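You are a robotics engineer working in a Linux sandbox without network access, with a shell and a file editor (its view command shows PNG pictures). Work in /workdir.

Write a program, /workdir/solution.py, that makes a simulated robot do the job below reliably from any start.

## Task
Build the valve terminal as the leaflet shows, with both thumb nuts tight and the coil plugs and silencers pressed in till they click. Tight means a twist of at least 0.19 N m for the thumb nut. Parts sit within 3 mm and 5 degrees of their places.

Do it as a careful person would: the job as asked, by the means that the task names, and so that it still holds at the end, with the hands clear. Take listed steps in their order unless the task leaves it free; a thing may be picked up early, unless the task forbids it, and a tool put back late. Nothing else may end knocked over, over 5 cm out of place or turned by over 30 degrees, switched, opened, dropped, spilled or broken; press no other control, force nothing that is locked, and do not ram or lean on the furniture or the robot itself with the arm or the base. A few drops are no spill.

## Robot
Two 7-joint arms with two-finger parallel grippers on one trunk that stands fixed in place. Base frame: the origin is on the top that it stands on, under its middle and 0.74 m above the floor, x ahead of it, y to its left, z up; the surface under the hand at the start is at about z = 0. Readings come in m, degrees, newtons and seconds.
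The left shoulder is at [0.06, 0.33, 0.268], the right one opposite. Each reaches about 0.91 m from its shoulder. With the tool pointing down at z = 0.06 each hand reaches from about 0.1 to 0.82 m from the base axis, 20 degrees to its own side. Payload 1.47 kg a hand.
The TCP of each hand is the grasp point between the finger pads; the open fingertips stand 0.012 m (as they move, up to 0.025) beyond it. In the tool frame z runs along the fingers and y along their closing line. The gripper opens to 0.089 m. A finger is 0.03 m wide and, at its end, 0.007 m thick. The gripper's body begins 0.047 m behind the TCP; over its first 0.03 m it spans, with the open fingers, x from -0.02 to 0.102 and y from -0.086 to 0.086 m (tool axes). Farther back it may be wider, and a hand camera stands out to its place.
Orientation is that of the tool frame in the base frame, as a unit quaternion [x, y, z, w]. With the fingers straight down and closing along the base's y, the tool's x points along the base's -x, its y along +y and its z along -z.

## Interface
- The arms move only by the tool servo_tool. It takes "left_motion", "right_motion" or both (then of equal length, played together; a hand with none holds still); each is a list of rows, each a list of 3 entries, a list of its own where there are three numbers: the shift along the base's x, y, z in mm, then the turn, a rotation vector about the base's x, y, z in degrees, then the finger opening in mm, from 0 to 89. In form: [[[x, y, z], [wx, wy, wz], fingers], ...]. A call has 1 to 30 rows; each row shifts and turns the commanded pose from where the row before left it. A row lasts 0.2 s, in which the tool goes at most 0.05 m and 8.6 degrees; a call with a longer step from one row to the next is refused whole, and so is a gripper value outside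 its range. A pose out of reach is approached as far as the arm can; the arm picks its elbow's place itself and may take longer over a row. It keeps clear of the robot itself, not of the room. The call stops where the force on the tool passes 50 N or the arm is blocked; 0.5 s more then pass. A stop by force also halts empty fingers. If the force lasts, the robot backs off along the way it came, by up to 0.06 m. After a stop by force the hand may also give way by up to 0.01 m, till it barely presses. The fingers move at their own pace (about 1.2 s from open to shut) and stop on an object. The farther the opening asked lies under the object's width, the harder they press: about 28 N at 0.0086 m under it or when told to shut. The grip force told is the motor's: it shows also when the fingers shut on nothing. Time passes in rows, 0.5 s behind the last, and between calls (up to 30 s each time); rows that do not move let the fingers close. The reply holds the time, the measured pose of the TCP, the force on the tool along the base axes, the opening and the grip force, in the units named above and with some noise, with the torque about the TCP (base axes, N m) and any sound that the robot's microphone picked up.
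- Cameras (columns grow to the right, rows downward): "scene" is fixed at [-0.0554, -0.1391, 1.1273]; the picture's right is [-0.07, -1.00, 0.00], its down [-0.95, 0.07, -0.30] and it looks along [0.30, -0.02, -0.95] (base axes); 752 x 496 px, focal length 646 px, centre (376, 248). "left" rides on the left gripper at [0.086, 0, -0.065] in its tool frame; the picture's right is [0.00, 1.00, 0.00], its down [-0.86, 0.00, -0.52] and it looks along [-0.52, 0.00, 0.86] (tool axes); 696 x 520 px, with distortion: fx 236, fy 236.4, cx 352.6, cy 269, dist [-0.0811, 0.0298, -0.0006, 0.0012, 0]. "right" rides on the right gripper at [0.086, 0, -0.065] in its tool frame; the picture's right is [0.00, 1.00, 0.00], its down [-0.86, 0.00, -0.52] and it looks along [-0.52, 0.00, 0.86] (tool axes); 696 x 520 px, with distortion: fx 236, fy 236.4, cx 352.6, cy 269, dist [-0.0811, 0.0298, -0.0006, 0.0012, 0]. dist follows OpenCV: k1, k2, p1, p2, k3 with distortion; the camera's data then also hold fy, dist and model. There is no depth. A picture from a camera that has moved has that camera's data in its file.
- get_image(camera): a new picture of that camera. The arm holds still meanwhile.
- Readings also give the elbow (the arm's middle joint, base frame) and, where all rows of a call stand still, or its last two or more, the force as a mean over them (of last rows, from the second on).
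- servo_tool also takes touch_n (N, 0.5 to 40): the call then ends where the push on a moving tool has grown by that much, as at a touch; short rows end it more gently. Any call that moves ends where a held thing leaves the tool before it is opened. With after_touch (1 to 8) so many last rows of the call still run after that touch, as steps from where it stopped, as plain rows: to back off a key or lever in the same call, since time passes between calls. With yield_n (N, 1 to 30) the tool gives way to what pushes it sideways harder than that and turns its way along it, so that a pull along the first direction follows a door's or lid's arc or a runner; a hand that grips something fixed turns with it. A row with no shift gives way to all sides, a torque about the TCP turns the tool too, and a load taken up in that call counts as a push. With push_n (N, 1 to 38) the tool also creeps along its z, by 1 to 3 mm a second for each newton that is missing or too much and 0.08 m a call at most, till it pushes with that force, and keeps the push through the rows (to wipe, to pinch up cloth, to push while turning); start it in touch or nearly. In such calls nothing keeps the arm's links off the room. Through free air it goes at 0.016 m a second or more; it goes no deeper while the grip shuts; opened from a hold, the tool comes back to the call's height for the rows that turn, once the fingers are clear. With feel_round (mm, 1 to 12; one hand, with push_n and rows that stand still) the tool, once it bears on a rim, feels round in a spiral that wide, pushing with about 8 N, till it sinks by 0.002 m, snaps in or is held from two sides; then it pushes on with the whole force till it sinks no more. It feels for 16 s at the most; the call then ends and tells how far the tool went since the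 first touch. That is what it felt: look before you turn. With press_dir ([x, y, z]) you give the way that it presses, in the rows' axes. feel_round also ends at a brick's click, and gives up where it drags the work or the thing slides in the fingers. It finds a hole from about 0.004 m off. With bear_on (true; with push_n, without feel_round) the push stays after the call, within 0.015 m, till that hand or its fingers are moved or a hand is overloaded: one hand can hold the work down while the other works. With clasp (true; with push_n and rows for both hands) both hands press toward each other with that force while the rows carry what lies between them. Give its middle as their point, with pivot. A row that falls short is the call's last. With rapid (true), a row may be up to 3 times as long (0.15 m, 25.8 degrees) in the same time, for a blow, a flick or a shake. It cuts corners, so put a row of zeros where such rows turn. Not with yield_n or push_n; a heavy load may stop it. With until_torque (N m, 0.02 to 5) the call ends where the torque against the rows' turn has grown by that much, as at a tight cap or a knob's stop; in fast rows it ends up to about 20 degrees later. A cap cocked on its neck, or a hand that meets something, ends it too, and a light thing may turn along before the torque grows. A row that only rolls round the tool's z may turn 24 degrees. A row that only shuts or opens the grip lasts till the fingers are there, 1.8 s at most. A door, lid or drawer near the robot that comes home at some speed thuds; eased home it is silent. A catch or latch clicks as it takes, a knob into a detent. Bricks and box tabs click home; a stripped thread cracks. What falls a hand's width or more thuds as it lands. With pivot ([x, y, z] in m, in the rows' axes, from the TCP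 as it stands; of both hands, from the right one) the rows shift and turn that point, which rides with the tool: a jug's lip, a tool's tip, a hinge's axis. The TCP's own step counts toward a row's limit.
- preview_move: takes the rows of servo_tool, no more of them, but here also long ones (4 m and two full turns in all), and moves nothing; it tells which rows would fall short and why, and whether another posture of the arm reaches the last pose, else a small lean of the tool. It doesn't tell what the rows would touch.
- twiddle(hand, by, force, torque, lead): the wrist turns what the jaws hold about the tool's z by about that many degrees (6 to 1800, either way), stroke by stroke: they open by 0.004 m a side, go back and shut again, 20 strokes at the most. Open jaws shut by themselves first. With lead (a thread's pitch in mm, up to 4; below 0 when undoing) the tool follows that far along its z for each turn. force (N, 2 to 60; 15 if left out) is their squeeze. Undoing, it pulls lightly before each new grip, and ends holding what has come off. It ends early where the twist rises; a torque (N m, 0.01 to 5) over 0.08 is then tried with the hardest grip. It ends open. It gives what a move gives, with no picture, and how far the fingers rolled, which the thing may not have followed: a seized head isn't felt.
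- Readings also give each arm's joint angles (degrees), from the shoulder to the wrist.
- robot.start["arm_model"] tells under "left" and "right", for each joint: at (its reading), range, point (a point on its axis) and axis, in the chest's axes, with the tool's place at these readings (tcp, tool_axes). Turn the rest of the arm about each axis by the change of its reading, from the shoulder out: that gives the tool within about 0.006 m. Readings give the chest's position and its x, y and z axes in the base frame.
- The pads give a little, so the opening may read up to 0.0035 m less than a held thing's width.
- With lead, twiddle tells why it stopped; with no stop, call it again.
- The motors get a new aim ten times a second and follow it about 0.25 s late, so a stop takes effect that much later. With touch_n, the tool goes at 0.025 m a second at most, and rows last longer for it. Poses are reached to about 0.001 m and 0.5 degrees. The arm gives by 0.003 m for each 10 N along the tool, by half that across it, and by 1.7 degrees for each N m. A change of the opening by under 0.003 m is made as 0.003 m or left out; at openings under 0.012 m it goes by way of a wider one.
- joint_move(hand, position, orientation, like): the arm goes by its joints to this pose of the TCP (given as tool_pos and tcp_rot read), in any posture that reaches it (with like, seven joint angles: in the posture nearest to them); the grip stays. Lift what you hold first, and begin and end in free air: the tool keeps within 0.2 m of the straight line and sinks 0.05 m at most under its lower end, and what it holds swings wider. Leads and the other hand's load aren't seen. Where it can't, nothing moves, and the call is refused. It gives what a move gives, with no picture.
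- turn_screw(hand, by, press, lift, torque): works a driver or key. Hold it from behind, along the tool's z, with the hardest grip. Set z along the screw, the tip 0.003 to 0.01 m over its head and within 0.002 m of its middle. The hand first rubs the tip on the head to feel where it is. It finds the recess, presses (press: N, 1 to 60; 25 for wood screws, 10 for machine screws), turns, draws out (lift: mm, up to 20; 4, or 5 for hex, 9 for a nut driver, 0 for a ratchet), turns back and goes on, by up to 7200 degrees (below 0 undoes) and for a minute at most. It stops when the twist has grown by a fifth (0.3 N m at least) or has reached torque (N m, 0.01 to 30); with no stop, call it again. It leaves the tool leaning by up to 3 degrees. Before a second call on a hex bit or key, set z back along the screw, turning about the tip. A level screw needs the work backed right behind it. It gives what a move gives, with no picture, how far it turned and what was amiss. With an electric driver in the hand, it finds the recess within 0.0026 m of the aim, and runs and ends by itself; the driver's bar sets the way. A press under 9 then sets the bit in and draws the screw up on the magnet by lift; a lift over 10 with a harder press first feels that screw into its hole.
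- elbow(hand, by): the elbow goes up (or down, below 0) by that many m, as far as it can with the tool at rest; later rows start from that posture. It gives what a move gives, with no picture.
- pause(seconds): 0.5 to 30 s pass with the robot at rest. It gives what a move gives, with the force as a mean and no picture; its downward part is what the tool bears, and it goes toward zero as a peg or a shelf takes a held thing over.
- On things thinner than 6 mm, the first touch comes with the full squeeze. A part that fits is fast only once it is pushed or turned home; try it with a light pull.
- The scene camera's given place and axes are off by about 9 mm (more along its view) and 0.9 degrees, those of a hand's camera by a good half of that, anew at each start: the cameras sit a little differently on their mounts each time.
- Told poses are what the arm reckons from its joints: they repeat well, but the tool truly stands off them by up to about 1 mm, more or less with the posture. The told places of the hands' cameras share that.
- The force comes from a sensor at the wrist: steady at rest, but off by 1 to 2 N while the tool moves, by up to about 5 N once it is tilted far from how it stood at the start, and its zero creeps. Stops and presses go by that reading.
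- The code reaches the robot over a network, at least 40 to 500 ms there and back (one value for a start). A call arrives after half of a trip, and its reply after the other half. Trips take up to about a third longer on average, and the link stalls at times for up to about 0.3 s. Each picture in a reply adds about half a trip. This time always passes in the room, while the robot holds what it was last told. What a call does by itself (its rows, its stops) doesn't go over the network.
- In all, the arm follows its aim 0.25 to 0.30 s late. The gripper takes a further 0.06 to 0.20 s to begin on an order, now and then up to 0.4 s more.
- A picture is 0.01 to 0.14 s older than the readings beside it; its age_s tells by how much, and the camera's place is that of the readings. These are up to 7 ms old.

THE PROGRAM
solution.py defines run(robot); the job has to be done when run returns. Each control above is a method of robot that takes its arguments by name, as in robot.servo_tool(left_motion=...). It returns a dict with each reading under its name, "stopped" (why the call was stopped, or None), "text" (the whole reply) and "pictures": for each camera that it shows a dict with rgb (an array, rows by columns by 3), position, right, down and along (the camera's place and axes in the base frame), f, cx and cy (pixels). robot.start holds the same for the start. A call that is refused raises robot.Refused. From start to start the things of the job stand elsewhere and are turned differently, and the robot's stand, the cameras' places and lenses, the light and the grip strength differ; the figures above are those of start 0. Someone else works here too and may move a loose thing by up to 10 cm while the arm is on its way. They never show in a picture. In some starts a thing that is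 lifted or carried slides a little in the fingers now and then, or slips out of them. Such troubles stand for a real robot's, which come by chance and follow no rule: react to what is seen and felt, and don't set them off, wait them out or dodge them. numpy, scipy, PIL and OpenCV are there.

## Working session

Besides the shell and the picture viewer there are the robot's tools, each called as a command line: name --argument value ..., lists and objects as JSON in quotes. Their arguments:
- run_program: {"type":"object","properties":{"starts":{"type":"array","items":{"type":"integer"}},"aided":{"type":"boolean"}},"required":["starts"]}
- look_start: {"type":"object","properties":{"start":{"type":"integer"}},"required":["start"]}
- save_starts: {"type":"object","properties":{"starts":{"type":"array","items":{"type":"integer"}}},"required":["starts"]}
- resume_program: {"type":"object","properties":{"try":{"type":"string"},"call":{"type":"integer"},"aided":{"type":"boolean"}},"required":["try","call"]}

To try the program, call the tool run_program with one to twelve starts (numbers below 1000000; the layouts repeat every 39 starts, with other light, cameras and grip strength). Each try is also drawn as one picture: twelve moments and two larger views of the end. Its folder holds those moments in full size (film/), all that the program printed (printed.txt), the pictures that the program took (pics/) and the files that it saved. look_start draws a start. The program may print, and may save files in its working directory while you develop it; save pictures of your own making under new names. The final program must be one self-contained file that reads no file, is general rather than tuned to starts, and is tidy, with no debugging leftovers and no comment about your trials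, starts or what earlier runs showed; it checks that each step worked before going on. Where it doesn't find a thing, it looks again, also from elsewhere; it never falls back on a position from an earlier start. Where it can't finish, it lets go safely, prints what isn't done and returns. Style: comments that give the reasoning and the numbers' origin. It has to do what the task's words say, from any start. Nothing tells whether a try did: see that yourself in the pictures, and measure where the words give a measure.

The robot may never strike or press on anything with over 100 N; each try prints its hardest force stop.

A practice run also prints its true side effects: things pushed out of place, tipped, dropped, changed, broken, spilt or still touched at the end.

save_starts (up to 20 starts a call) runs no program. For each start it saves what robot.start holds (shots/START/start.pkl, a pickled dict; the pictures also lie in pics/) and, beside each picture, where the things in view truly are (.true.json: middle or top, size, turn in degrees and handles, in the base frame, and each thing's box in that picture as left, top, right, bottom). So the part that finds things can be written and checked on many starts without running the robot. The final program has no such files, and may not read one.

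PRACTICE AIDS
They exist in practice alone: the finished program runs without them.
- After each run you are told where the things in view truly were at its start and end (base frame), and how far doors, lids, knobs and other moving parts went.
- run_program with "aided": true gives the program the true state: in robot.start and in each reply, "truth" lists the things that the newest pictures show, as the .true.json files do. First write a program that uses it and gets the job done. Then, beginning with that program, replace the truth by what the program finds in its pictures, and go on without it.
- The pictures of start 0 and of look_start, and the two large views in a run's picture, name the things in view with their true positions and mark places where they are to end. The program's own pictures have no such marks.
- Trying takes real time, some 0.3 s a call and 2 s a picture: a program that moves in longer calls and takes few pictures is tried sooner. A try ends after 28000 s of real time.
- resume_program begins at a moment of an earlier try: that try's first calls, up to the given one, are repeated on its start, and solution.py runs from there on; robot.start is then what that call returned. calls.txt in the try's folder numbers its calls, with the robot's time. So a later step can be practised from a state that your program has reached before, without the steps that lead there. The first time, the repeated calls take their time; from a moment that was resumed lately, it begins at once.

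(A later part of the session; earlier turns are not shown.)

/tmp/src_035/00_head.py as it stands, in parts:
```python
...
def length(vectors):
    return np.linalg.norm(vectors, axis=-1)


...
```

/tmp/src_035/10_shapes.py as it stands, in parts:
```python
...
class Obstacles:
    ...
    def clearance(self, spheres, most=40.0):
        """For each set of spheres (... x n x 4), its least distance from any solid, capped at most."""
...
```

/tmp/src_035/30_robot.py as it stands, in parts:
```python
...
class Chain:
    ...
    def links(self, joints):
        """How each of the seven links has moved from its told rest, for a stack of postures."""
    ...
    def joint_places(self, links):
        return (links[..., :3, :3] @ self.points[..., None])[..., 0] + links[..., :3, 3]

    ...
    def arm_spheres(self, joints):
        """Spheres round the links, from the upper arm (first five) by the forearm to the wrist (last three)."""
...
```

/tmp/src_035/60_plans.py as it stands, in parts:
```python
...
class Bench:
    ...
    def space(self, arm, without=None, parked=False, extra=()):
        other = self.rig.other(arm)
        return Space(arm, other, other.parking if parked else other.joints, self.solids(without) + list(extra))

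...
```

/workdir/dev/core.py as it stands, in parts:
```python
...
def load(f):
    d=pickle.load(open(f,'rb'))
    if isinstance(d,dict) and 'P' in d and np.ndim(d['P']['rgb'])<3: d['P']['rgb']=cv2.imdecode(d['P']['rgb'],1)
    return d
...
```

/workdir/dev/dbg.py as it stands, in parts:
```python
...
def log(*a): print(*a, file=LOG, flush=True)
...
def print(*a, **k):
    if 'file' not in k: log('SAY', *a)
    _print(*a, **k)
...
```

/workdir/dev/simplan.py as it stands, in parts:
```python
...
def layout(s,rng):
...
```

View /workdir/runs/035_start31/film.png

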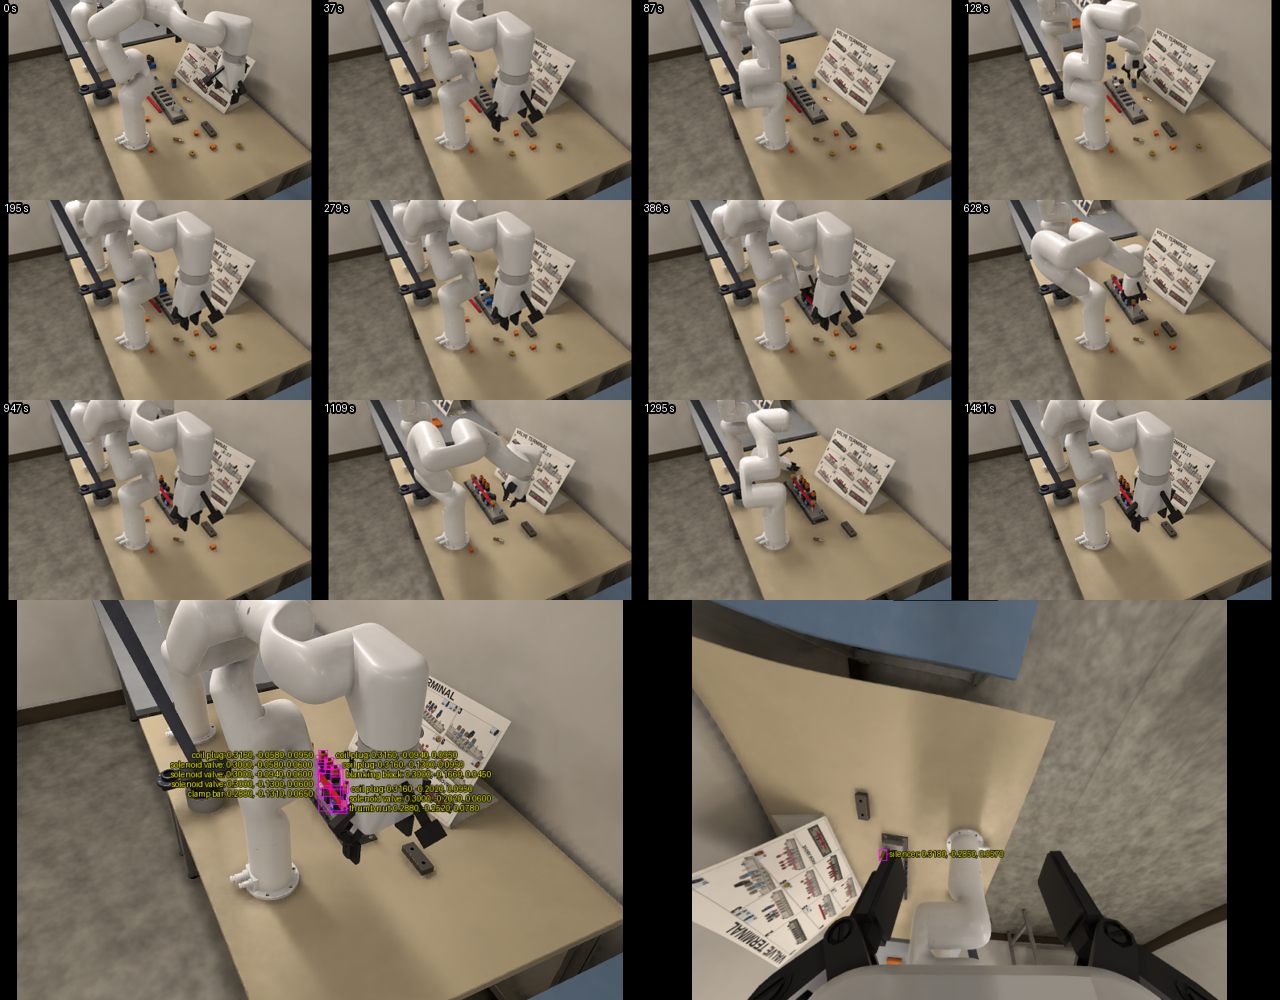

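```bash
cd /workdir/dev; export OMP_NUM_THREADS=1; cat > t84.py <<'EOF'
from simplan import *
import re
rig,b=layout(0,np.random.default_rng(0))
A=[];R=[];S=[]
for f in sorted(glob.glob('/workdir/runs/0[2-3]*/log.txt')):
    last=None; lines=open(f).read().split('\n'); cur={}
    for i,l in enumerate(lines):
        m=re.match(r'  #\d+ \d+s (\w+) ([lr]) .* q \[([^\]]*)\]',l)
        if m:
            q=np.array(m[3].split(),float); (A if m[1]=='joint' else S).append((m[2]=='r',q,f)); cur[m[2]]=q; last=m[2]
        m=re.match(r'   REFUSED joint_move (.*) \[([^\]]*)\]',l)
        if m:
            nxt=next((re.match(r'  #\d+ \d+s joint ([lr])',x) for x in lines[i+1:i+2] if re.match(r'  #\d+ \d+s joint ([lr])',x)),None)
            side=nxt[1] if nxt else last
            R.append((side=='r',np.array(m[2].split(),float),f,m[1],cur.get(side)))
pickle.dump((A,R,S),open('/tmp/post.pkl','wb'))
print(len(A),len(R),len(S))
def feats(side,q):
    ch=rig.arms[int(side)].chain; P=ch.joint_places(ch.links(q[None]))[0]-ch.shoulder*(1,1,0)
    sp=b.space(rig.arms[int(side)],parked=True)
    return np.array([[length(P[k,:2]),P[k,2]] for k in (3,4,5,6)]).round().astype(int).tolist(), round(float(sp.column.clearance(ch.arm_spheres(q[None])[:,5:])[0]))
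seen=set()
for side,q,f,why,cur in R:
    key=(f,)+tuple(q[:6]//5)
    if key in seen: continue
    seen.add(key); print(f[14:26],'lr'[side],q.astype(int),feats(side,q),why[:25],cur.astype(int) if cur is not None else None)
EOF
python t84.py | cut -c1-230 | tail -70
```

```text
025_start17/ l [-12 -79  53 171  52  84 115] ([[285, 355], [155, 370], [155, 370], [202, 273]], 2) it found no way there; no [-33 -60  43 158  43  84 149]
025_start17/ l [142 -85  29 127 -28  86  36] ([[289, 339], [217, 606], [217, 606], [152, 632]], 40) it found no way there; no [129 -68  16 144 -12  77 -43]
025_start17/ r [ 64 -53  -5 104  -5 122 -68] ([[203, 486], [38, 761], [38, 761], [110, 673]], 40) it found no way there; no [ 60 -27 -20 105   5 101   2]
025_start17/ l [ 105  -68   -5  117   -1  104 -108] ([[252, 426], [57, 708], [57, 708], [76, 656]], 40) it found no way there; no [ 140  -46    9  143   -6   60 -146]
025_start2/l l [-11 -26  63 170 -20  68 146] ([[117, 542], [191, 278], [191, 278], [189, 175]], 9) it found no way there; no [-16 -29  32 163 -10  62 113]
025_start2/l l [  97  -83   42  109  -26  105 -142] ([[288, 342], [345, 595], [345, 595], [260, 624]], 40) it found no way there; no [ 110  -65   21  137  -13   84 -144]
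025_start2/l r [-17 -90  28 173  28  96 -74] ([[294, 314], [89, 419], [89, 419], [142, 322]], 5) it found no way there; no [ 11 -63   6 160  16  82 -98]
025_start2/l r [-25 -80  19 153  19 105 -77] ([[281, 368], [93, 530], [93, 530], [142, 434]], 40) it found no way there; no [ 11 -63   6 160  16  82 -98]
025_start4/l r [161 -59 -19 130  36  71  28] ([[226, 461], [135, 632], [135, 632], [208, 623]], 40) it found no way there; no [  67   53 -126   43  107  -91  -65]
025_start4/l r [159 -90  28 173  28  96  12] ([[294, 314], [89, 419], [89, 419], [142, 322]], 5) it found no way there; no [149 -81  22 154  23 106   7]
025_start5/l r [ -28   43   88  151  -24   97 -146] ([[208, 481], [288, 284], [288, 284], [231, 181]], 40) it found no way there; no [   2   24   66  140  -20  103 -142]
025_start5/l r [ -53   36   90  153  -15   90 -147] ([[180, 505], [277, 287], [277, 287], [230, 183]], 40) it found no way there; no [ -19   28   84  145  -20  103 -148]
025_start5/l r [ -35   25  102  144  -15  111 -151] ([[125, 538], [311, 351], [311, 351], [249, 245]], 40) it found no way there; no [ -19   28   84  145  -20  103 -148]
025_start5/l r [  39  -81   30   80  -60   67 -114] ([[284, 359], [417, 657], [417, 657], [397, 776]], 40) it found no way there; no [  90  -32   27   83 -104  110  -44]
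025_start5/l r [125 -94  42 118 -26 106  44] ([[297, 286], [342, 544], [342, 544], [246, 580]], 40) it found no way there; no [115 -63  32 125 -35 109  78]
025_start5/l r [ 72 -83  42 109 -26 105  96] ([[288, 342], [345, 595], [345, 595], [260, 624]], 40) it found no way there; no [ 56 -50  26 109 -26  97  96]
025_start5/l l [ -22   44  121  174  -97  107 -147] ([[189, 497], [167, 299], [167, 299], [223, 207]], -11) it found no way there; no [ -52   23   96  153  -72   94 -142]
026_start13/ l [ -91    5 -121  148   15  108  -26] ([[45, 562], [297, 325], [297, 325], [231, 225]], 40) it found no way there; no [ -93   24 -128  151   14  105  -33]
026_start13/ l [-10  -5 -58 150   8 103   2] ([[45, 562], [289, 316], [289, 316], [225, 214]], 40) it found no way there; no [-45   1 -87 146   4 106  -4]
026_start13/ l [ 32 -96  55 172  56 100 158] ([[298, 267], [147, 373], [147, 373], [184, 276]], -1) it found no way there; no [ 42 -75  37 164  41  93  98]
026_start13/ l [ 29 -76  45 161  44  98 127] ([[278, 375], [174, 429], [174, 429], [211, 323]], 40) it found no way there; no [ 42 -75  37 164  41  93  98]
026_start13/ l [ 27 -75  48 164  47 101 136] ([[277, 378], [173, 407], [173, 407], [202, 294]], 35) it found no way there; no [ 23 -54  42 155  38 101 115]
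026_start13/ l [ 15 -68  39 151  38 111 129] ([[259, 416], [188, 486], [188, 486], [216, 369]], 40) it found no way there; no [ 23 -54  42 155  38 101 115]
027_start48/ r [124 -35  43 119 -62  99 143] ([[141, 530], [292, 591], [292, 591], [318, 580]], 40) it found no way there; no [116 -36  28  87 -37  94 134]
027_start53/ r [ -16   64   94  157  -47  125 -137] ([[267, 400], [257, 288], [257, 288], [189, 185]], 40) it found no way there; no [ -30   38   71  147  -41  130 -118]
027_start53/ r [ -37   48   99  153  -40  131 -134] ([[219, 470], [274, 316], [274, 316], [201, 223]], 40) it found no way there; no [ -30   38   71  147  -41  130 -118]
027_start53/ r [ -18   71   99  153  -45  127 -140] ([[279, 371], [274, 316], [274, 316], [212, 210]], 40) it found no way there; no [ -34   52   81  138  -37  134 -123]
027_start53/ r [ -24   71  109  153  -41  129 -143] ([[276, 380], [262, 361], [262, 361], [209, 250]], 40) it found no way there; no [ -47   52  102  138  -29  138 -129]
027_start53/ r [ 58 -65  46 159  17  98  97] ([[253, 425], [192, 424], [192, 424], [194, 318]], 40) it found no way there; no [ 38 -71  33 160  22  99  43]
027_start53/ r [ 58 -39  82 160  12  84 140] ([[186, 500], [242, 287], [242, 287], [206, 186]], 40) it found no way there; no [ 76 -43  54 152  12  87 130]
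027_start53/ r [  64  -23  -75  165    7   79 -153] ([[114, 543], [217, 273], [217, 273], [183, 170]], 35) it found no way there; no [ 74 -36 -44 139   2  94 -82]
027_start56/ r [-22 -24  69 165  -6  78 151] ([[113, 543], [216, 283], [216, 283], [189, 177]], 33) it found no way there; no [-45 -26  39 141  -5  88  87]
027_start58/ r [ 74 -64  35  56 -22  43 162] ([[246, 435], [423, 724], [423, 724], [462, 832]], 40) it found no way there; no [ 34 -55  24  70 -14  55 120]
028_start44/ r [ 22  -3 -71 152   8  94 152] ([[50, 561], [281, 300], [281, 300], [227, 191]], 40) it found no way there; no [ -7 -14 -30 156  12  88 152]
028_start44/ r [ 18  17 -72 148  17 102 155] ([[113, 543], [303, 283], [303, 283], [232, 182]], 40) it found no way there; no [  7  -3 -52 148  17  99 160]
028_start44/ r [ 30  19 -90 148  18 103 152] ([[109, 545], [300, 309], [300, 309], [238, 203]], 40) it found no way there; no [ 16  -8 -58 146  10 109 161]
028_start50/ r [ -19   45   88  149  -27   98 -146] ([[215, 474], [297, 288], [297, 288], [244, 183]], 40) it found no way there; no [  -9   37   78  133  -19   98 -111]
028_start50/ r [ -24   52   94  145  -22  109 -147] ([[235, 451], [313, 320], [313, 320], [250, 224]], 40) it found no way there; no [ -27   44  102  141  -18  109 -139]
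028_start50/ l [  16  -31   62  166  127   38 -123] ([[138, 532], [209, 301], [209, 301], [271, 206]], 26) it found no way there; no [-12 -28  38 148  84  55 -82]
028_start57/ r [-63 -46  16 153  30 126 -99] ([[176, 508], [185, 475], [185, 475], [172, 363]], 40) it found no way there; no [ -54  -27   36  156   40  102 -131]
028_start92/ r [ 55 -46  86 158  19  88 136] ([[215, 474], [252, 284], [252, 284], [211, 185]], 40) it found no way there; no [ 78 -46  84 127  28  78 126]
030_start122 r [ -30   42   86  151  -23   95 -146] ([[206, 483], [288, 278], [288, 278], [233, 175]], 40) it found no way there; no [   1   30   67  145  -18  103 -106]
030_start122 r [ -15   33   85  145  -16  109 -126] ([[172, 511], [316, 301], [316, 301], [241, 205]], 40) it found no way there; no [   1   30   67  145  -18  103 -106]
030_start122 r [ -35   41   95  150  -20   99 -142] ([[196, 492], [290, 311], [290, 311], [238, 206]], 40) it found no way there; no [ -29   35   94  144  -12  108 -127]
030_start122 r [ -10   47   87  151  -31  101 -147] ([[222, 466], [288, 278], [288, 278], [228, 174]], 40) it found no way there; no [ -29   35   94  144  -12  108 -127]
030_start122 r [ -75   39   73  145  -21  102 -110] ([[203, 486], [317, 255], [317, 255], [243, 160]], 40) it found no way there; no [ -72   61   88  151  -25   96 -125]
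030_start122 r [ 65 -20  -3 165   1  80 -88] ([[51, 561], [209, 325], [209, 325], [194, 203]], 30) it found no way there; no [ 65 -14  -1 160   3  80 -87]
030_start126 r [106 -34  56 173 -14  67 138] ([[146, 527], [174, 290], [174, 290], [182, 189]], -7) it found no way there; no [ 99 -38  39 168  -8  67  89]
030_start134 r [-23 -23  69 165  -6  78 152] ([[109, 545], [216, 282], [216, 282], [188, 175]], 33) it found no way there; no [-41 -33  39 150  -7  86  93]
031_start2/l r [-27 -70  51 172  49  75 -65] ([[267, 399], [155, 360], [155, 360], [207, 264]], -2) it found no way there; no [  4 -51  27 169  12  71 -53]
031_start41/ r [-114  -62   54  150   28  110   85] ([[248, 433], [240, 435], [240, 435], [227, 320]], 40) it found no way there; no [-82 -48  33 154  10  96  19]
031_start41/ r [-95 -70  50 172  49  75 100] ([[267, 400], [154, 363], [154, 363], [207, 266]], -1) it found no way there; no [-82 -48  33 154  10  96  19]
032_start161 r [ -5 -41  78 153  27  90 149] ([[191, 496], [273, 323], [273, 323], [246, 208]], 40) it found no way there; no [ -8 -43  58 152  33  71 163]
032_start161 r [-30 -46  79 152  33  95 150] ([[210, 479], [277, 325], [277, 325], [247, 210]], 40) it found no way there; no [  0 -48  63 151  25  89 154]
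032_start161 r [-17 -53  46 152  29 105 140] ([[215, 473], [224, 440], [224, 440], [226, 319]], 40) it found no way there; no [  0 -48  63 151  25  89 154]
032_start161 r [ -1   9  79 134 -32  87 -25] ([[76, 556], [356, 367], [356, 367], [359, 248]], 40) it found no way there; no [-30   9 105 135 -17  94 -80]
032_start161 r [ 17  10  62 133 -44  82  27] ([[88, 552], [364, 353], [364, 353], [382, 238]], 40) it found no way there; no [-20  14  98 131 -24  99 -43]
032_start20/ r [ -11   57  100  151  -40  104 -148] ([[246, 435], [282, 327], [282, 327], [246, 213]], 40) it found no way there; no [  9  33  70 123 -23 100 -81]
032_start20/ r [ -14   65  107  147  -34  115 -149] ([[264, 406], [291, 369], [291, 369], [247, 260]], 40) it found no way there; no [ -19   61  118  142  -30  114 -138]
032_start200 r [-16 -42  78 153  26  90 147] ([[195, 493], [272, 324], [272, 324], [245, 210]], 40) it found no way there; no [  1 -32  48 153  22  63 118]
032_start27/ l [ 80 -54  39 135  13 127 -87] ([[216, 473], [232, 550], [232, 550], [212, 433]], 40) it found no way there; no [  42  -56   10  114   17   89 -123]
032_start27/ l [ -17   29   81  138   -9   80 -146] ([[158, 520], [347, 321], [347, 321], [337, 208]], 40) it found no way there; no [-34  13  70 136  -1  94 -66]
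032_start27/ l [ -36   22   93  138   -4   87 -123] ([[119, 541], [339, 358], [339, 358], [325, 242]], 40) it found no way there; no [-34  13  70 136  -1  94 -66]
032_start27/ r [  8 -69  48 172  46  74 165] ([[264, 406], [152, 366], [152, 366], [206, 269]], -1) it found no way there; no [-20 -54  31 152  30  80 110]
035_start30/ r [-144  -76   57  173   56   80  -14] ([[281, 367], [155, 349], [155, 349], [203, 252]], -7) it found no way there; no [-116  -61   26  173   25   66   68]
035_start33/ l [ 73   7  10 128 -15  63 -19] ([[88, 552], [385, 366], [385, 366], [429, 251]], 40) it found no way there; no [67 30  0 98 26 68 48]
035_start34/ l [ 72 -70  56 172  54  75 156] ([[269, 396], [161, 349], [161, 349], [211, 251]], -2) it found no way there; no [106 -51  23 178  22  53  77]
035_start34/ l [ 72 -69  56 172  53  73  66] ([[267, 400], [162, 348], [162, 348], [212, 252]], -2) it found no way there; no [ 82 -54  68 141  36  68 146]
035_start34/ l [ 82 -79  57 174  56  83 -17] ([[286, 352], [150, 349], [150, 349], [195, 251]], -11) it found no way there; no [ 62 -75  50 164  43  99  -9]
035_start34/ l [ 80 -72  42 165  45  94 167] ([[269, 396], [159, 415], [159, 415], [203, 306]], 34) it found no way there; no [ 76 -64  51 153  41  95 148]
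```

```bash
cd /workdir/dev; export OMP_NUM_THREADS=1; cat > t85.py <<'EOF'
from simplan import *
rig,b=layout(0,np.random.default_rng(0))
A,R,S=pickle.load(open('/tmp/post.pkl','rb'))
def feats(side,Q):
    ch=rig.arms[int(side)].chain; P=ch.joint_places(ch.links(Q))-ch.shoulder
    return P
for name,D in (('joint',A),('servo',S)):
    Q=np.array([d[1] for d in D]); side=np.array([d[0] for d in D])
    P=np.where(side[:,None,None],feats(1,Q),feats(0,Q))
    w=length(P[:,5]); sel=w<200
    print(name,len(Q),sel.sum())
    seen=set()
    for i in np.argsort(w)[:4000]:
        k=tuple(Q[i,1:4]//(8,12,2))
        if k in seen or w[i]>190: continue
        seen.add(k); print('  ','lr'[int(side[i])],Q[i].astype(int),'wrist %.0f rho %.0f z %.0f'%(w[i],length(P[i,5,:2]),P[i,5,2]))
        if len(seen)>32: break
print('refused')
seen=set()
for s,q,*_ in R:
    P=feats(s,q[None])[0]; k=tuple(q[1:4])
    if length(P[5])<200 and k not in seen: seen.add(k); print('  ','lr'[s],q.astype(int),'wrist %.0f rho %.0f z %.0f'%(length(P[5]),length(P[5,:2]),P[5,2]))
ch=rig.arms[0].chain; print((ch.points-ch.shoulder).round(),ch.axes.round(2),ch.rest)
EOF
python t85.py
```

```text
joint 23178 270
   l [ 37 -68 -30 177 -30  71 -55] wrist 155 rho 116 z 102
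   l [100 -75   4 175   4  80 131] wrist 165 rho 82 z 143
   r [-92 -48  -1 174  -1  55 147] wrist 170 rho 140 z 96
   r [ 11 -78  34 174  34  83 -16] wrist 170 rho 114 z 126
   l [ -41  -71  -11  174  -10   77 -132] wrist 170 rho 96 z 141
   l [-46 -58 -26 174 -24  64 100] wrist 170 rho 134 z 105
   l [-127   87 -141  173   39   92  -32] wrist 175 rho 116 z 131
   r [  8 -75 -12 173 -12  82 -23] wrist 175 rho 87 z 152
   r [-27 -49 -18 173 -17  56 -96] wrist 175 rho 145 z 98
   r [ -10  -47   -6  173   -5   54 -161] wrist 175 rho 145 z 99
   r [ 96  -9 -23 173  64 -46  23] wrist 175 rho 175 z -12
   r [ -18  -50  -27  173  -25   56 -132] wrist 175 rho 149 z 93
   r [ 79 -44   1 173   2  52  19] wrist 175 rho 149 z 92
   r [ 91 -71   2 173   2  79  31] wrist 175 rho 91 z 150
   r [-103  -73    6  173    6   80   48] wrist 175 rho 87 z 152
   r [ -3 -60 -39 173 -37  66  23] wrist 175 rho 146 z 96
   r [-27 -46  14 173  12  53 -58] wrist 175 rho 148 z 93
   r [  2 -55  18 173  28  60  40] wrist 175 rho 135 z 112
   r [ 81 -49  26 173  23  56 162] wrist 175 rho 149 z 92
   r [-116  -61   26  173   25   66   68] wrist 175 rho 131 z 116
   r [  72  -28  -59  173   36   57 -143] wrist 175 rho 175 z 8
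   r [ 19 -73  34 173  32  78 -37] wrist 175 rho 123 z 125
   r [-92 -52  36 173  34  58  62] wrist 175 rho 153 z 86
   r [ 23 -75  36 173  35  81 -33] wrist 175 rho 124 z 124
   r [ 24 -68  37 173  57  70  71] wrist 175 rho 134 z 113
   r [ 20 -60  38 173  36  66 146] wrist 175 rho 145 z 98
   r [-20 -89  44 173  44  94 -45] wrist 175 rho 125 z 122
   l [-131  -80   19  173   19   86  -69] wrist 175 rho 86 z 153
   l [  1 -57   0 173   0  64   1] wrist 175 rho 125 z 123
   l [ 95 -57 -10 173 -10  63   3] wrist 175 rho 127 z 121
   l [ 146  -90  -53  173  -53   94 -160] wrist 175 rho 142 z 103
   l [ 12 -74 -21 173 -21  80 160] wrist 175 rho 101 z 143
   r [-38 -71  -8 172  -7  79 -39] wrist 180 rho 94 z 154
servo 29905 820
   l [107 -34  26 181  26  33  76] wrist 134 rho 132 z 20
   l [ 28 -62 -23 181 -23  61 -51] wrist 134 rho 110 z 77
   l [107 -43  24 180  25  42  77] wrist 139 rho 132 z 45
   l [ 10 -61   3 180   3  61 142] wrist 139 rho 106 z 90
   l [ 35 -66 -33 180 -32  66 -56] wrist 139 rho 114 z 80
   l [101 -32  30 179  29  32  72] wrist 144 rho 143 z 22
   l [ 35 -66 -33 179 -32  66 -56] wrist 144 rho 117 z 85
   l [106 -51  23 178  22  53  77] wrist 149 rho 131 z 72
   l [  49  -75  -50  178  -49   76 -175] wrist 149 rho 129 z 76
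   l [  48  -75  -48  178  -48   76 -175] wrist 149 rho 126 z 80
   l [ 30 -66 -22 178 -22  68 -56] wrist 149 rho 110 z 101
   l [ 96 -30  34 177  31  32  69] wrist 155 rho 153 z 22
   l [ 11 -64   1 177   1  67 -59] wrist 155 rho 105 z 113
   l [  1 -50   0 177   0  54   1] wrist 155 rho 129 z 84
   l [ 37 -68 -30 177 -30  71 -55] wrist 155 rho 116 z 102
   l [ 90 -28  38 176  34  32  65] wrist 160 rho 159 z 19
   r [ 32 -25  40 175  20  57 -14] wrist 165 rho 164 z 14
   l [  1 -51   0 175   0  56   2] wrist 165 rho 133 z 98
   l [  55  -82  -48  175  -47   85 -172] wrist 165 rho 131 z 100
   r [  4 -41 -12 174 -11  47 -22] wrist 170 rho 152 z 76
   r [ -6 -39   1 174   1  46  84] wrist 170 rho 153 z 73
   r [ -6 -41   2 174   1  46  -2] wrist 170 rho 151 z 79
   r [-15 -41  12 174  11  47  17] wrist 170 rho 152 z 76
   r [-15 -40  12 174  11  47  92] wrist 170 rho 153 z 74
   r [ 11 -78  34 174  34  83 -16] wrist 170 rho 114 z 126
   r [ 34 -33  37 174  20  66 -16] wrist 170 rho 166 z 39
   l [  43  -30   -2  174   -1   36 -137] wrist 170 rho 163 z 49
   l [ -41  -71  -11  174  -10   77 -132] wrist 170 rho 96 z 141
   l [-46 -58 -26 174 -24  64 100] wrist 170 rho 134 z 105
   l [-127   87 -141  173   39   92  -32] wrist 175 rho 116 z 131
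   r [  17  -20   -6  173   22   66 -163] wrist 175 rho 174 z 23
   r [ 14 -42 -24 173 -22  49 103] wrist 175 rho 157 z 77
   r [ 15 -44 -25 173 -22  50 100] wrist 175 rho 155 z 81
refused
   r [ 28 -93  54 171  55  99 155] wrist 186 rho 150 z 109
   l [-13 -75  52 171  50  81 144] wrist 186 rho 156 z 100
   l [-12 -79  53 171  52  84 115] wrist 186 rho 155 z 102
   l [-11 -26  63 170 -20  68 146] wrist 191 rho 191 z 10
   r [-17 -90  28 173  28  96 -74] wrist 175 rho 89 z 151
   l [ -22   44  121  174  -97  107 -147] wrist 170 rho 167 z 31
   l [ 32 -96  55 172  56 100 158] wrist 180 rho 147 z 105
   r [106 -34  56 173 -14  67 138] wrist 175 rho 174 z 22
   r [-27 -70  51 172  49  75 -65] wrist 180 rho 155 z 93
   r [-95 -70  50 172  49  75 100] wrist 180 rho 154 z 95
   r [  8 -69  48 172  46  74 165] wrist 180 rho 152 z 98
   r [-144  -76   57  173   56   80  -14] wrist 175 rho 155 z 81
   l [ 72 -70  56 172  54  75 156] wrist 180 rho 161 z 81
   l [ 72 -69  56 172  53  73  66] wrist 180 rho 162 z 80
   l [ 82 -79  57 174  56  83 -17] wrist 170 rho 150 z 81
   l [ 83 -78  56 174  55  81 164] wrist 170 rho 149 z 82
[[   0.    0.    0.]
 [   0.    0.    0.]
 [ -11.   13.  293.]
 [  19.  -30.  296.]
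 [ 214. -314.  361.]
 [ 214. -314.  361.]
 [ 257. -377.  264.]] [[ 0.    0.   -1.  ]
 [ 0.76  0.65  0.  ]
 [ 0.04 -0.05 -1.  ]
 [ 0.82  0.57  0.01]
 [-0.57  0.82  0.04]
 [ 0.82  0.57  0.  ]
 [-0.    0.    1.  ]] [  49.57   -3.39    5.87   95.46    0.33   87.88 -124.51]
```

```bash
cd /workdir/dev; export OMP_NUM_THREADS=1; cat > t86.py <<'EOF'
from core import *
A,R,S=pickle.load(open('/tmp/post.pkl','rb'))
def canon(q):
    q=q.copy()
    if abs(q[2])>120: q[1]=-q[1]; q[2]=(q[2]+360)%360-180
    return q
ims=[]
for side in (0,1):
    im=np.full((420,1000,3),255,np.uint8)
    px=lambda q:(int(500+4*q[2]),int(400-(q[3]-150)*12))
    for x in range(-120,121,30): cv2.line(im,(500+4*x,0),(500+4*x,420),(220,220,220)); cv2.putText(im,str(x),(500+4*x,415),0,0.4,(0,0,0))
    for y in range(150,182,5): cv2.line(im,(0,400-(y-150)*12),(1000,400-(y-150)*12),(220,220,220)); cv2.putText(im,str(y),(0,400-(y-150)*12),0,0.4,(0,0,0))
    for D,c,r in ((S,(0,180,0),2),(A,(255,0,0),2),(R,(0,0,255),5)):
        for d in D:
            if d[0]==side and d[1][3]>150:
                q=canon(d[1]); cv2.circle(im,px(q),r,c,-1 if r<5 else 1)
                if r==5 or (q[3]>166 and abs(q[2])>42 and D is A): cv2.putText(im,'%d'%q[1],(px(q)[0]+4,px(q)[1]-3),0,0.3,c)
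    ims.append(im)
cv2.imwrite('/workdir/v/fold.png',np.vstack(ims))
EOF
python t86.py
```

```text
(no output)
```

View /workdir/v/fold.png

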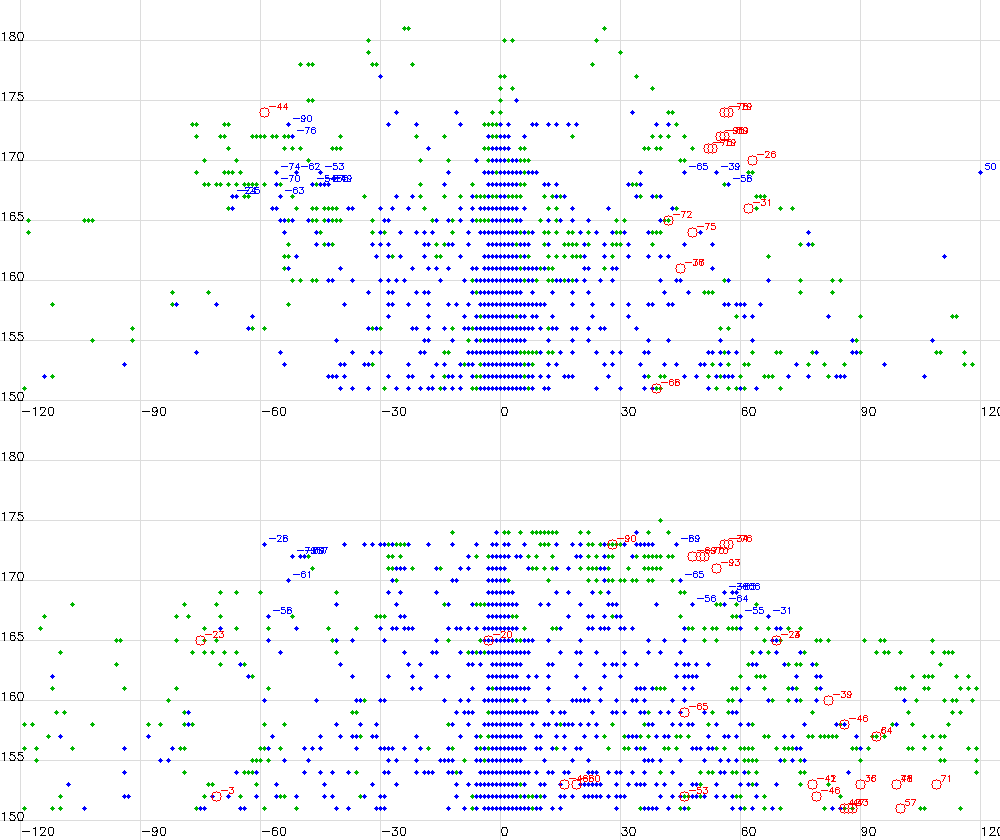

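View /workdir/runs/035_start34/film.png

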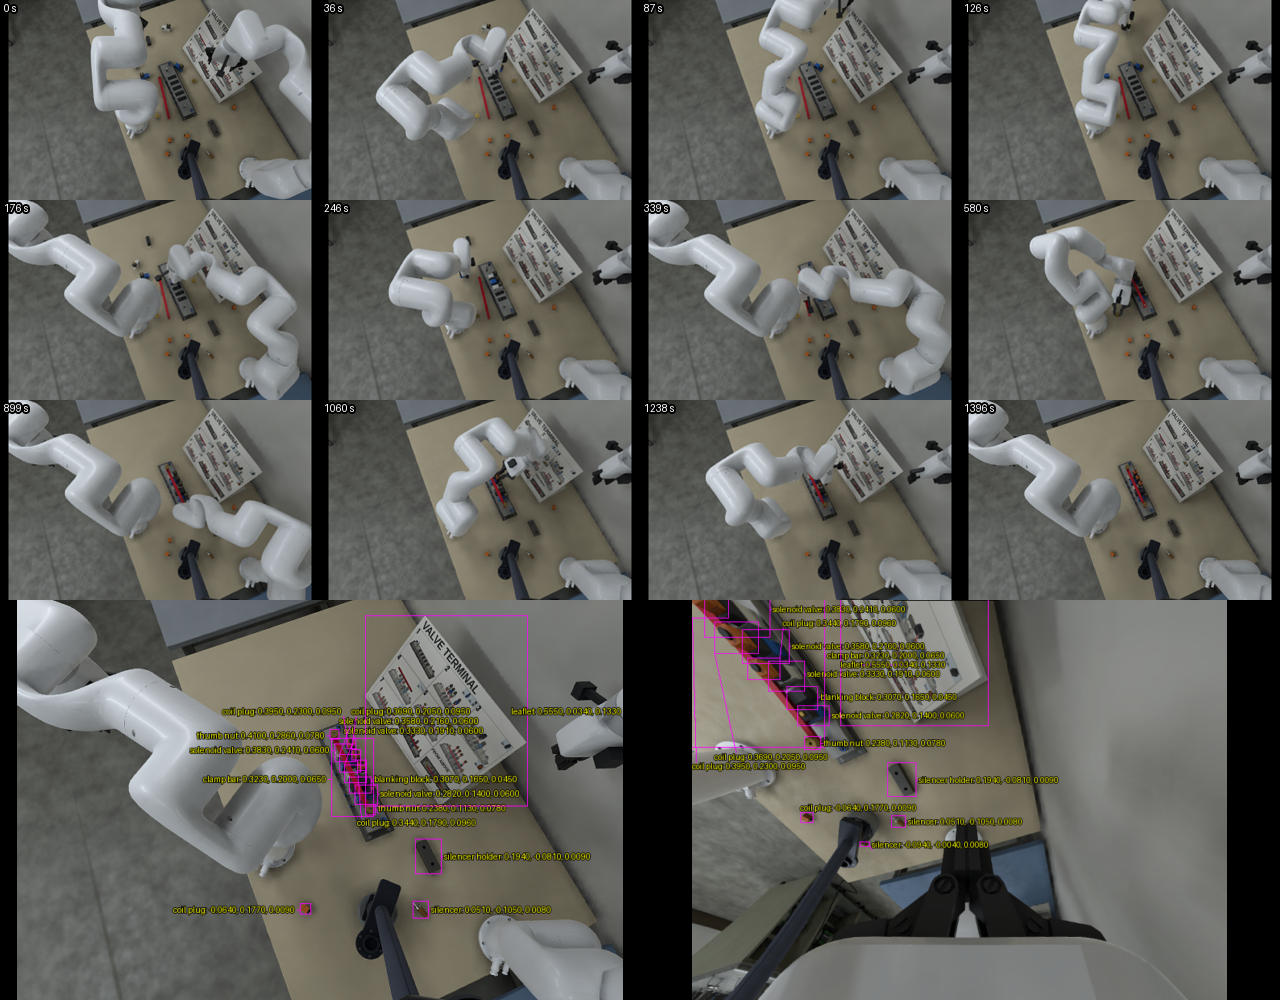

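```bash
cd /workdir; grep -vE "^  #" runs/035_start34/log.txt | grep -E "BEGUN|SEARCH|silen|DRAG|PICK|SAY" | cut -c1-260 | head -70; cat runs/035_start37/calls.txt | grep -n -i "50 N\|passed\|blocked" | head; grep -n "stopped" runs/035_start37/log.txt | grep -v "force on the tool changed\|twist" | cut -c1-330
```

```text
BEGUN M [331.97 190.52] -135.1 8 tent [554.04  31.05] [array([-2.89, -2.26,  0.06,  0.28, -0.52, -0.38]), array([-3.83, -1.54, -6.3 ,  0.12, -0.22,  0.3 ])]
SEARCH
   obs 13 things 5.4s  +holde(194,-81,9|45,0 s1.0 t2.6) +coil (353,-151,9|103,90 s0.8 t2.6) +coil (96,45,9|-171,90 s0.8 t2.5) +silen(51,-104,8|-26,93 s0.8 t1.9)
SEARCH
SEARCH
SEARCH
SEARCH
   obs 15 things 0.8s  +silen(-94,-3,8|-15,93 s0.6 t1.9)
PICK white valve [703. 406.  30.] left fits cost 0 2 8 real 202
PICK blue valve [468. 230.  30.] right fits cost 0 26 17 real 286
PICK white valve [386. 479.  30.] left fits cost 0 1 30 real 377
PICK blue valve [333. 397.  30.] left fits cost 12 16 16 real 433
PICK blanking block [571. 477.  15.] left fits cost 0 1 32 real 510
PICK clamp bar [255. 241.   5.] right fits cost 0 19 22 real 563
PICK thumb nut [421. 113.   9.] left fits cost 0 2 1 real 621
PICK thumb nut [138. 234.   9.] left STAGE to [289. -22.   0.] cost 20 15 6 real 933
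PICK thumb nut [289. -20.   9.] right fits cost 0 2 1 real 996
PICK coil plug [96. 45.  9.] right STAGE to [297. -29.   9.] cost 25 43 2 real 1328
PICK coil plug [288. -19.   9.] right fits cost 3 18 12 real 1372
PICK coil plug [ 38. 120.   9.] right STAGE to [297. -14.   9.] cost 19 10 19 real 1503
PICK coil plug [293. -20.   9.] left fits cost 3 4 11 real 1557
PICK coil plug [ 353. -151.    9.] left STAGE to [297. -14.   9.] cost 19 10 1 real 1683
SAY fitting the coil plug in station 3: the arm was stopped on its way
SEARCH
SEARCH
PICK coil plug [ 379. -202.    9.] left fits cost 0 10 11 real 1781
DRAG coil plug [-35. 106.   9.] left way [-14.  69.   0.] tool z [ 0.  0. -1.] cost 59
PICK coil plug [-42. 144.   9.] left STAGE to [297. -29.   9.] cost 12 46 12 real 1958
SAY fitting the coil plug in station 5: the robot refuses the way
PICK coil plug [-42. 144.   9.] left STAGE to [126.   1.   9.] cost 25 60 10 real 1974
SAY fitting the coil plug in station 5: the robot refuses the way
PICK coil plug [-42. 144.   9.] left STAGE to [126.   1.   9.] cost 25 76 10 real 1989
SAY fitting the coil plug in station 5: the robot refuses the way
DRAG coil plug [-42. 144.   9.] right way [-22.  33.   0.] tool z [-0.37  0.21 -0.91] cost 35
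PICK coil plug [-65. 177.   9.] left STAGE to [126.   1.   9.] cost 12 74 9 real 2069
SAY fitting the coil plug in station 5: the robot refuses the way
PICK coil plug [-65. 177.   9.] left STAGE to [297. -29.   9.] cost 12 90 12 real 2100
SAY fitting the coil plug in station 5: the robot refuses the way
SAY Stopped: fitting the coil plug in station 5 does not succeed. Not done: fitting the coil plug in station 5, pressing in the coil plug in station 5, fitting the left silencer, pressing in the left silencer, fitting the right silencer, pressing in the right 
SAY real 2124 cpu 147 sim 1396 calls 656 pics 111 fitted 11
75:  #57 116s servo r {'push_n': 8, 'feel_round': 3} [288.6 242.5  70.7] F [ 0.7 -0.3  0.5] w 22.1 T [ 0.02 -0.01  0.  ] q [  66   38    3   89   -3   53 -110] dR [-0.4 -0.3 -0.4] stopped in row 3 (right hand): it sank and bears again, or is held fro {'the right tool went since the first touch': [-0.0028, 0.0001, -0.007]} 
124:  #91 178s servo l {'push_n': 8, 'feel_round': 3} [288.7 205.4  71.5] F [0.5 0.7 0.6] w 22.1 T [ 0.06  0.07 -0.02] q [  30  -24   -2  170   -2   34 -150] dR [ 0.3 -0.2  0.1] stopped in row 3 (left hand): it sank and bears again, or is held from {'the left tool went since the first touch': [-0.0009, -0.001, 0.0001]} 
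204:  #149 285s servo r {'push_n': 8, 'feel_round': 3} [288.6 170.   70.9] F [ 0.2 -0.1  0.8] w 22.1 T [-0.04 -0.08  0.01] q [  63   27    3  109   -2   45 -114] dR [ 0.   0.3 -0. ] stopped in row 3 (right hand): it sank and bears again, or is held fro {'the right tool went since the first touch': [-0.0025, -0.0003, -0.007]} 
323:  #237 446s servo l {'push_n': 8, 'feel_round': 3} [288.  133.3  71.6] F [0.4 1.  0.6] w 22.1 T [ 0.02  0.01 -0.01] q [  42  -15   -2  163   -2   32 -137] dR [ 0.1 -0.6  0.1] stopped in row 3 (left hand): it sank and bears again, or is held from {'the left tool went since the first touch': [-0.0013, -0.0001, 0.0002]} 
426:  #311 586s servo r {'push_n': 8, 'feel_round': 3} [288.1 291.2 102.6] F [0.5 0.8 1. ] w 24.4 T [-0.09  0.02  0.03] q [ 61  46  14  71 -11  64 -15] dR [-0.1 -0.1  0.2] stopped in row 3 (right hand): it sank and bears again, or is held fro {'the right tool went since the first touch': [0.0, -0.0011, -0.006]} 
645:  #472 1291s servo l {'push_n': 8, 'feel_round': 3} [314.8 186.7 114.9] F [ 0.2 -0.1  0.9] w 17.9 T [-0.02  0.05  0.07] q [ 46  -4   1 143 -26  69 -30] dR [ 0.1  0.4 -2.6] stopped in row 3 (left hand): it sank and bears again, or is held from {'the left tool went since the first touch': [-0.0007, -0.0001, -0.0018]} 
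698:  #513 1368s servo r {'push_n': 8, 'feel_round': 3} [335.8 169.5 115. ] F [-0.1 -0.6  0.7] w 17.9 T [-0.18  0.05  0.15] q [50 44 -1 74 28 86 42] dR [ 0.8  0.7 -0.5] stopped in row 3 (right hand): it sank and bears again, or is held fro {'the right tool went since the first touch': [0.0002, -0.0011, -0.0037]} 
794:  #587 1503s servo l {'push_n': 22, 'yield_n': 2} [317.9  97.3 133.8] F [0.1 0.5 0. ] w 0.0 T [-0.07  0.02  0.01] q [ 41 -16   1 150   0  45 -48] dR [-0.1 -0.2  0.1] stopped in row 8 (left hand): the force on the tool passed its limit a {'heard': 'snap', 'stops so far': '1, the hardest at 50 N'} 
```

```bash
cd /workdir; sed -n 786,803p runs/035_start37/log.txt | cut -c1-330; grep -h "push_n': 22" runs/035*/log.txt | awk '{print}' | sed -E 's/.*F \[([^]]*)\].*/\1/' | awk '{print $3}' | sort -n | tr '\n' ' '; echo; grep -c "passed its limit" runs/0[23]*/log.txt | grep -v ":0"
```

```text
DONE fitting the coil plug in station 5 1493s
  #581 1494s servo l  [314.4  76.3 143.1] F [ 0.4  0.7 -0.3] w 0.0 T [-0.05  0.08  0.06] q [ 53  10   4 121 -19  82 -21] dR    
  #582 1496s joint l  [315.8  98.7 158.9] F [0.1 0.6 0. ] w 0.0 T [-0.08  0.02  0.  ] q [ 41 -19   1 148   0  51 -48] dR    dq 0.8
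  #583 PIC 093_l by come_over
   manifold [-0.22 -0.78 -0.51 -0.02 -0.12 -0.02]
  #584 1497s servo l {'touch_n': 8} [315.6  98.5 157.5] F [0.1 0.5 0. ] w 0.0 T [-0.06  0.02  0.  ] q [ 41 -19   1 148   0  50 -48] dR    
  #585 1499s servo l {'touch_n': 6} [315.9  97.3 142.1] F [0.3 0.6 0. ] w 0.0 T [-0.08  0.05  0.01] q [ 41 -17   1 150   0  47 -48] dR [-0.1 -0.1  0.1]   
  #586 1501s servo l {'touch_n': 3} [316.   97.7 137.7] F [0.4 0.7 0.7] w 0.0 T [-0.06  0.05  0.  ] q [ 41 -16   1 150   0  46 -48] dR [-0.1 -0.1  0.1] stopped in row 4 (left hand): the force on the tool changed by as much  
  #587 1503s servo l {'push_n': 22, 'yield_n': 2} [317.9  97.3 133.8] F [0.1 0.5 0. ] w 0.0 T [-0.07  0.02  0.01] q [ 41 -16   1 150   0  45 -48] dR [-0.1 -0.2  0.1] stopped in row 8 (left hand): the force on the tool passed its limit a {'heard': 'snap', 'stops so far': '1, the hardest at 50 N'} 
  #588 1505s servo l {'push_n': 2} [318.   97.2 133.3] F [-1.   1.4  2.9] w 0.0 T [-0.04  0.05  0.  ] q [ 41 -16   1 150   0  45 -48] dR [-0.1 -0.3  0. ]  {'stops so far': '1, the hardest at 50 N'} 
  #589 1507s servo l {'touch_n': 15} [317.4  97.5 158. ] F [-0.1  0.5  0. ] w 0.0 T [-0.08  0.    0.01] q [ 41 -19   1 148   0  50 -48] dR [-0.2 -0.3  0. ]  {'stops so far': '1, the hardest at 50 N'} 
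  #590 1508s servo l {'touch_n': 10} [317.2  97.6 157.6] F [-0.1  0.5  0. ] w 0.0 T [-0.07 -0.01  0.01] q [ 41 -19   1 148   0  50 -48] dR [-0.2 -0.3  0. ]  {'stops so far': '1, the hardest at 50 N'} 
DONE pressing in the coil plug in station 5 1508s
PICK silencer [411. -26.   8.] left fits cost 3 16 14 real 2177
  #591 1511s servo l  [317.2  97.6 157.6] F [-0.1  0.6 -0.1] w 22.1 T [-0.09  0.    0.01] q [ 41 -19   1 148   0  50 -48] dR   {'stops so far': '1, the hardest at 50 N'} 
  #592 1513s joint l  [334.2  30.4 130.5] F [-0.3  0.6  0. ] w 22.1 T [-0.04  0.    0.  ] q [ 35  -4   1 142  39  47 -89] dR   {'stops so far': '1, the hardest at 50 N'} dq 0.9
  #593 1514s joint l  [414.2  -5.  104.7] F [-1.6  1.7 -0.4] w 22.1 T [-0.17 -0.13  0.15] q [  30   11   -1  135   78   44 -132] dR   {'stops so far': '1, the hardest at 50 N'} dq 3.6
  #594 PIC 094_l by look_again
0. 15.3 16.3 18.2 18.8 18.8 18.8 19.2 19.2 19.3 19.3 19.4 19.5 19.7 19.9 20. 20.2 20.3 20.3 20.3 20.3 20.5 20.5 20.6 20.7 20.7 20.7 20.9 20.9 21.1 21.1 21.1 21.2 21.2 21.2 21.3 21.3 21.3 21.3 21.5 21.6 21.7 21.7 21.8 21.9 22. 22.1 22.1 22.1 22.2 22.2 22.3 22.3 22.4 22.4 22.4 22.5 22.6 23.2 23.3 23.4 23.4 23.9 
runs/024_start3/log.txt:1
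runs/025_start15/log.txt:1
runs/025_start2/log.txt:1
runs/025_start4/log.txt:1
runs/027_start57/log.txt:1
runs/028_start44/log.txt:1
runs/030_start124/log.txt:1
runs/035_start37/log.txt:1
```

save_starts --starts '[29,30,31,32,33,34,35,36,37,38]'

```text
shots/29: start.pkl, pics/000_scene.true.json, pics/000_right.true.json, pics/000_left.true.json
shots/30: start.pkl, pics/000_scene.true.json, pics/000_right.true.json, pics/000_left.true.json
shots/31: start.pkl, pics/000_scene.true.json, pics/000_right.true.json, pics/000_left.true.json
shots/32: start.pkl, pics/000_scene.true.json, pics/000_right.true.json, pics/000_left.true.json
shots/33: start.pkl, pics/000_scene.true.json, pics/000_right.true.json, pics/000_left.true.json
shots/34: start.pkl, pics/000_scene.true.json, pics/000_right.true.json, pics/000_left.true.json
shots/35: start.pkl, pics/000_scene.true.json, pics/000_right.true.json, pics/000_left.true.json
shots/36: start.pkl, pics/000_scene.true.json, pics/000_right.true.json, pics/000_left.true.json
shots/37: start.pkl, pics/000_scene.true.json, pics/000_right.true.json, pics/000_left.true.json
shots/38: start.pkl, pics/000_scene.true.json, pics/000_right.true.json, pics/000_left.true.json
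```

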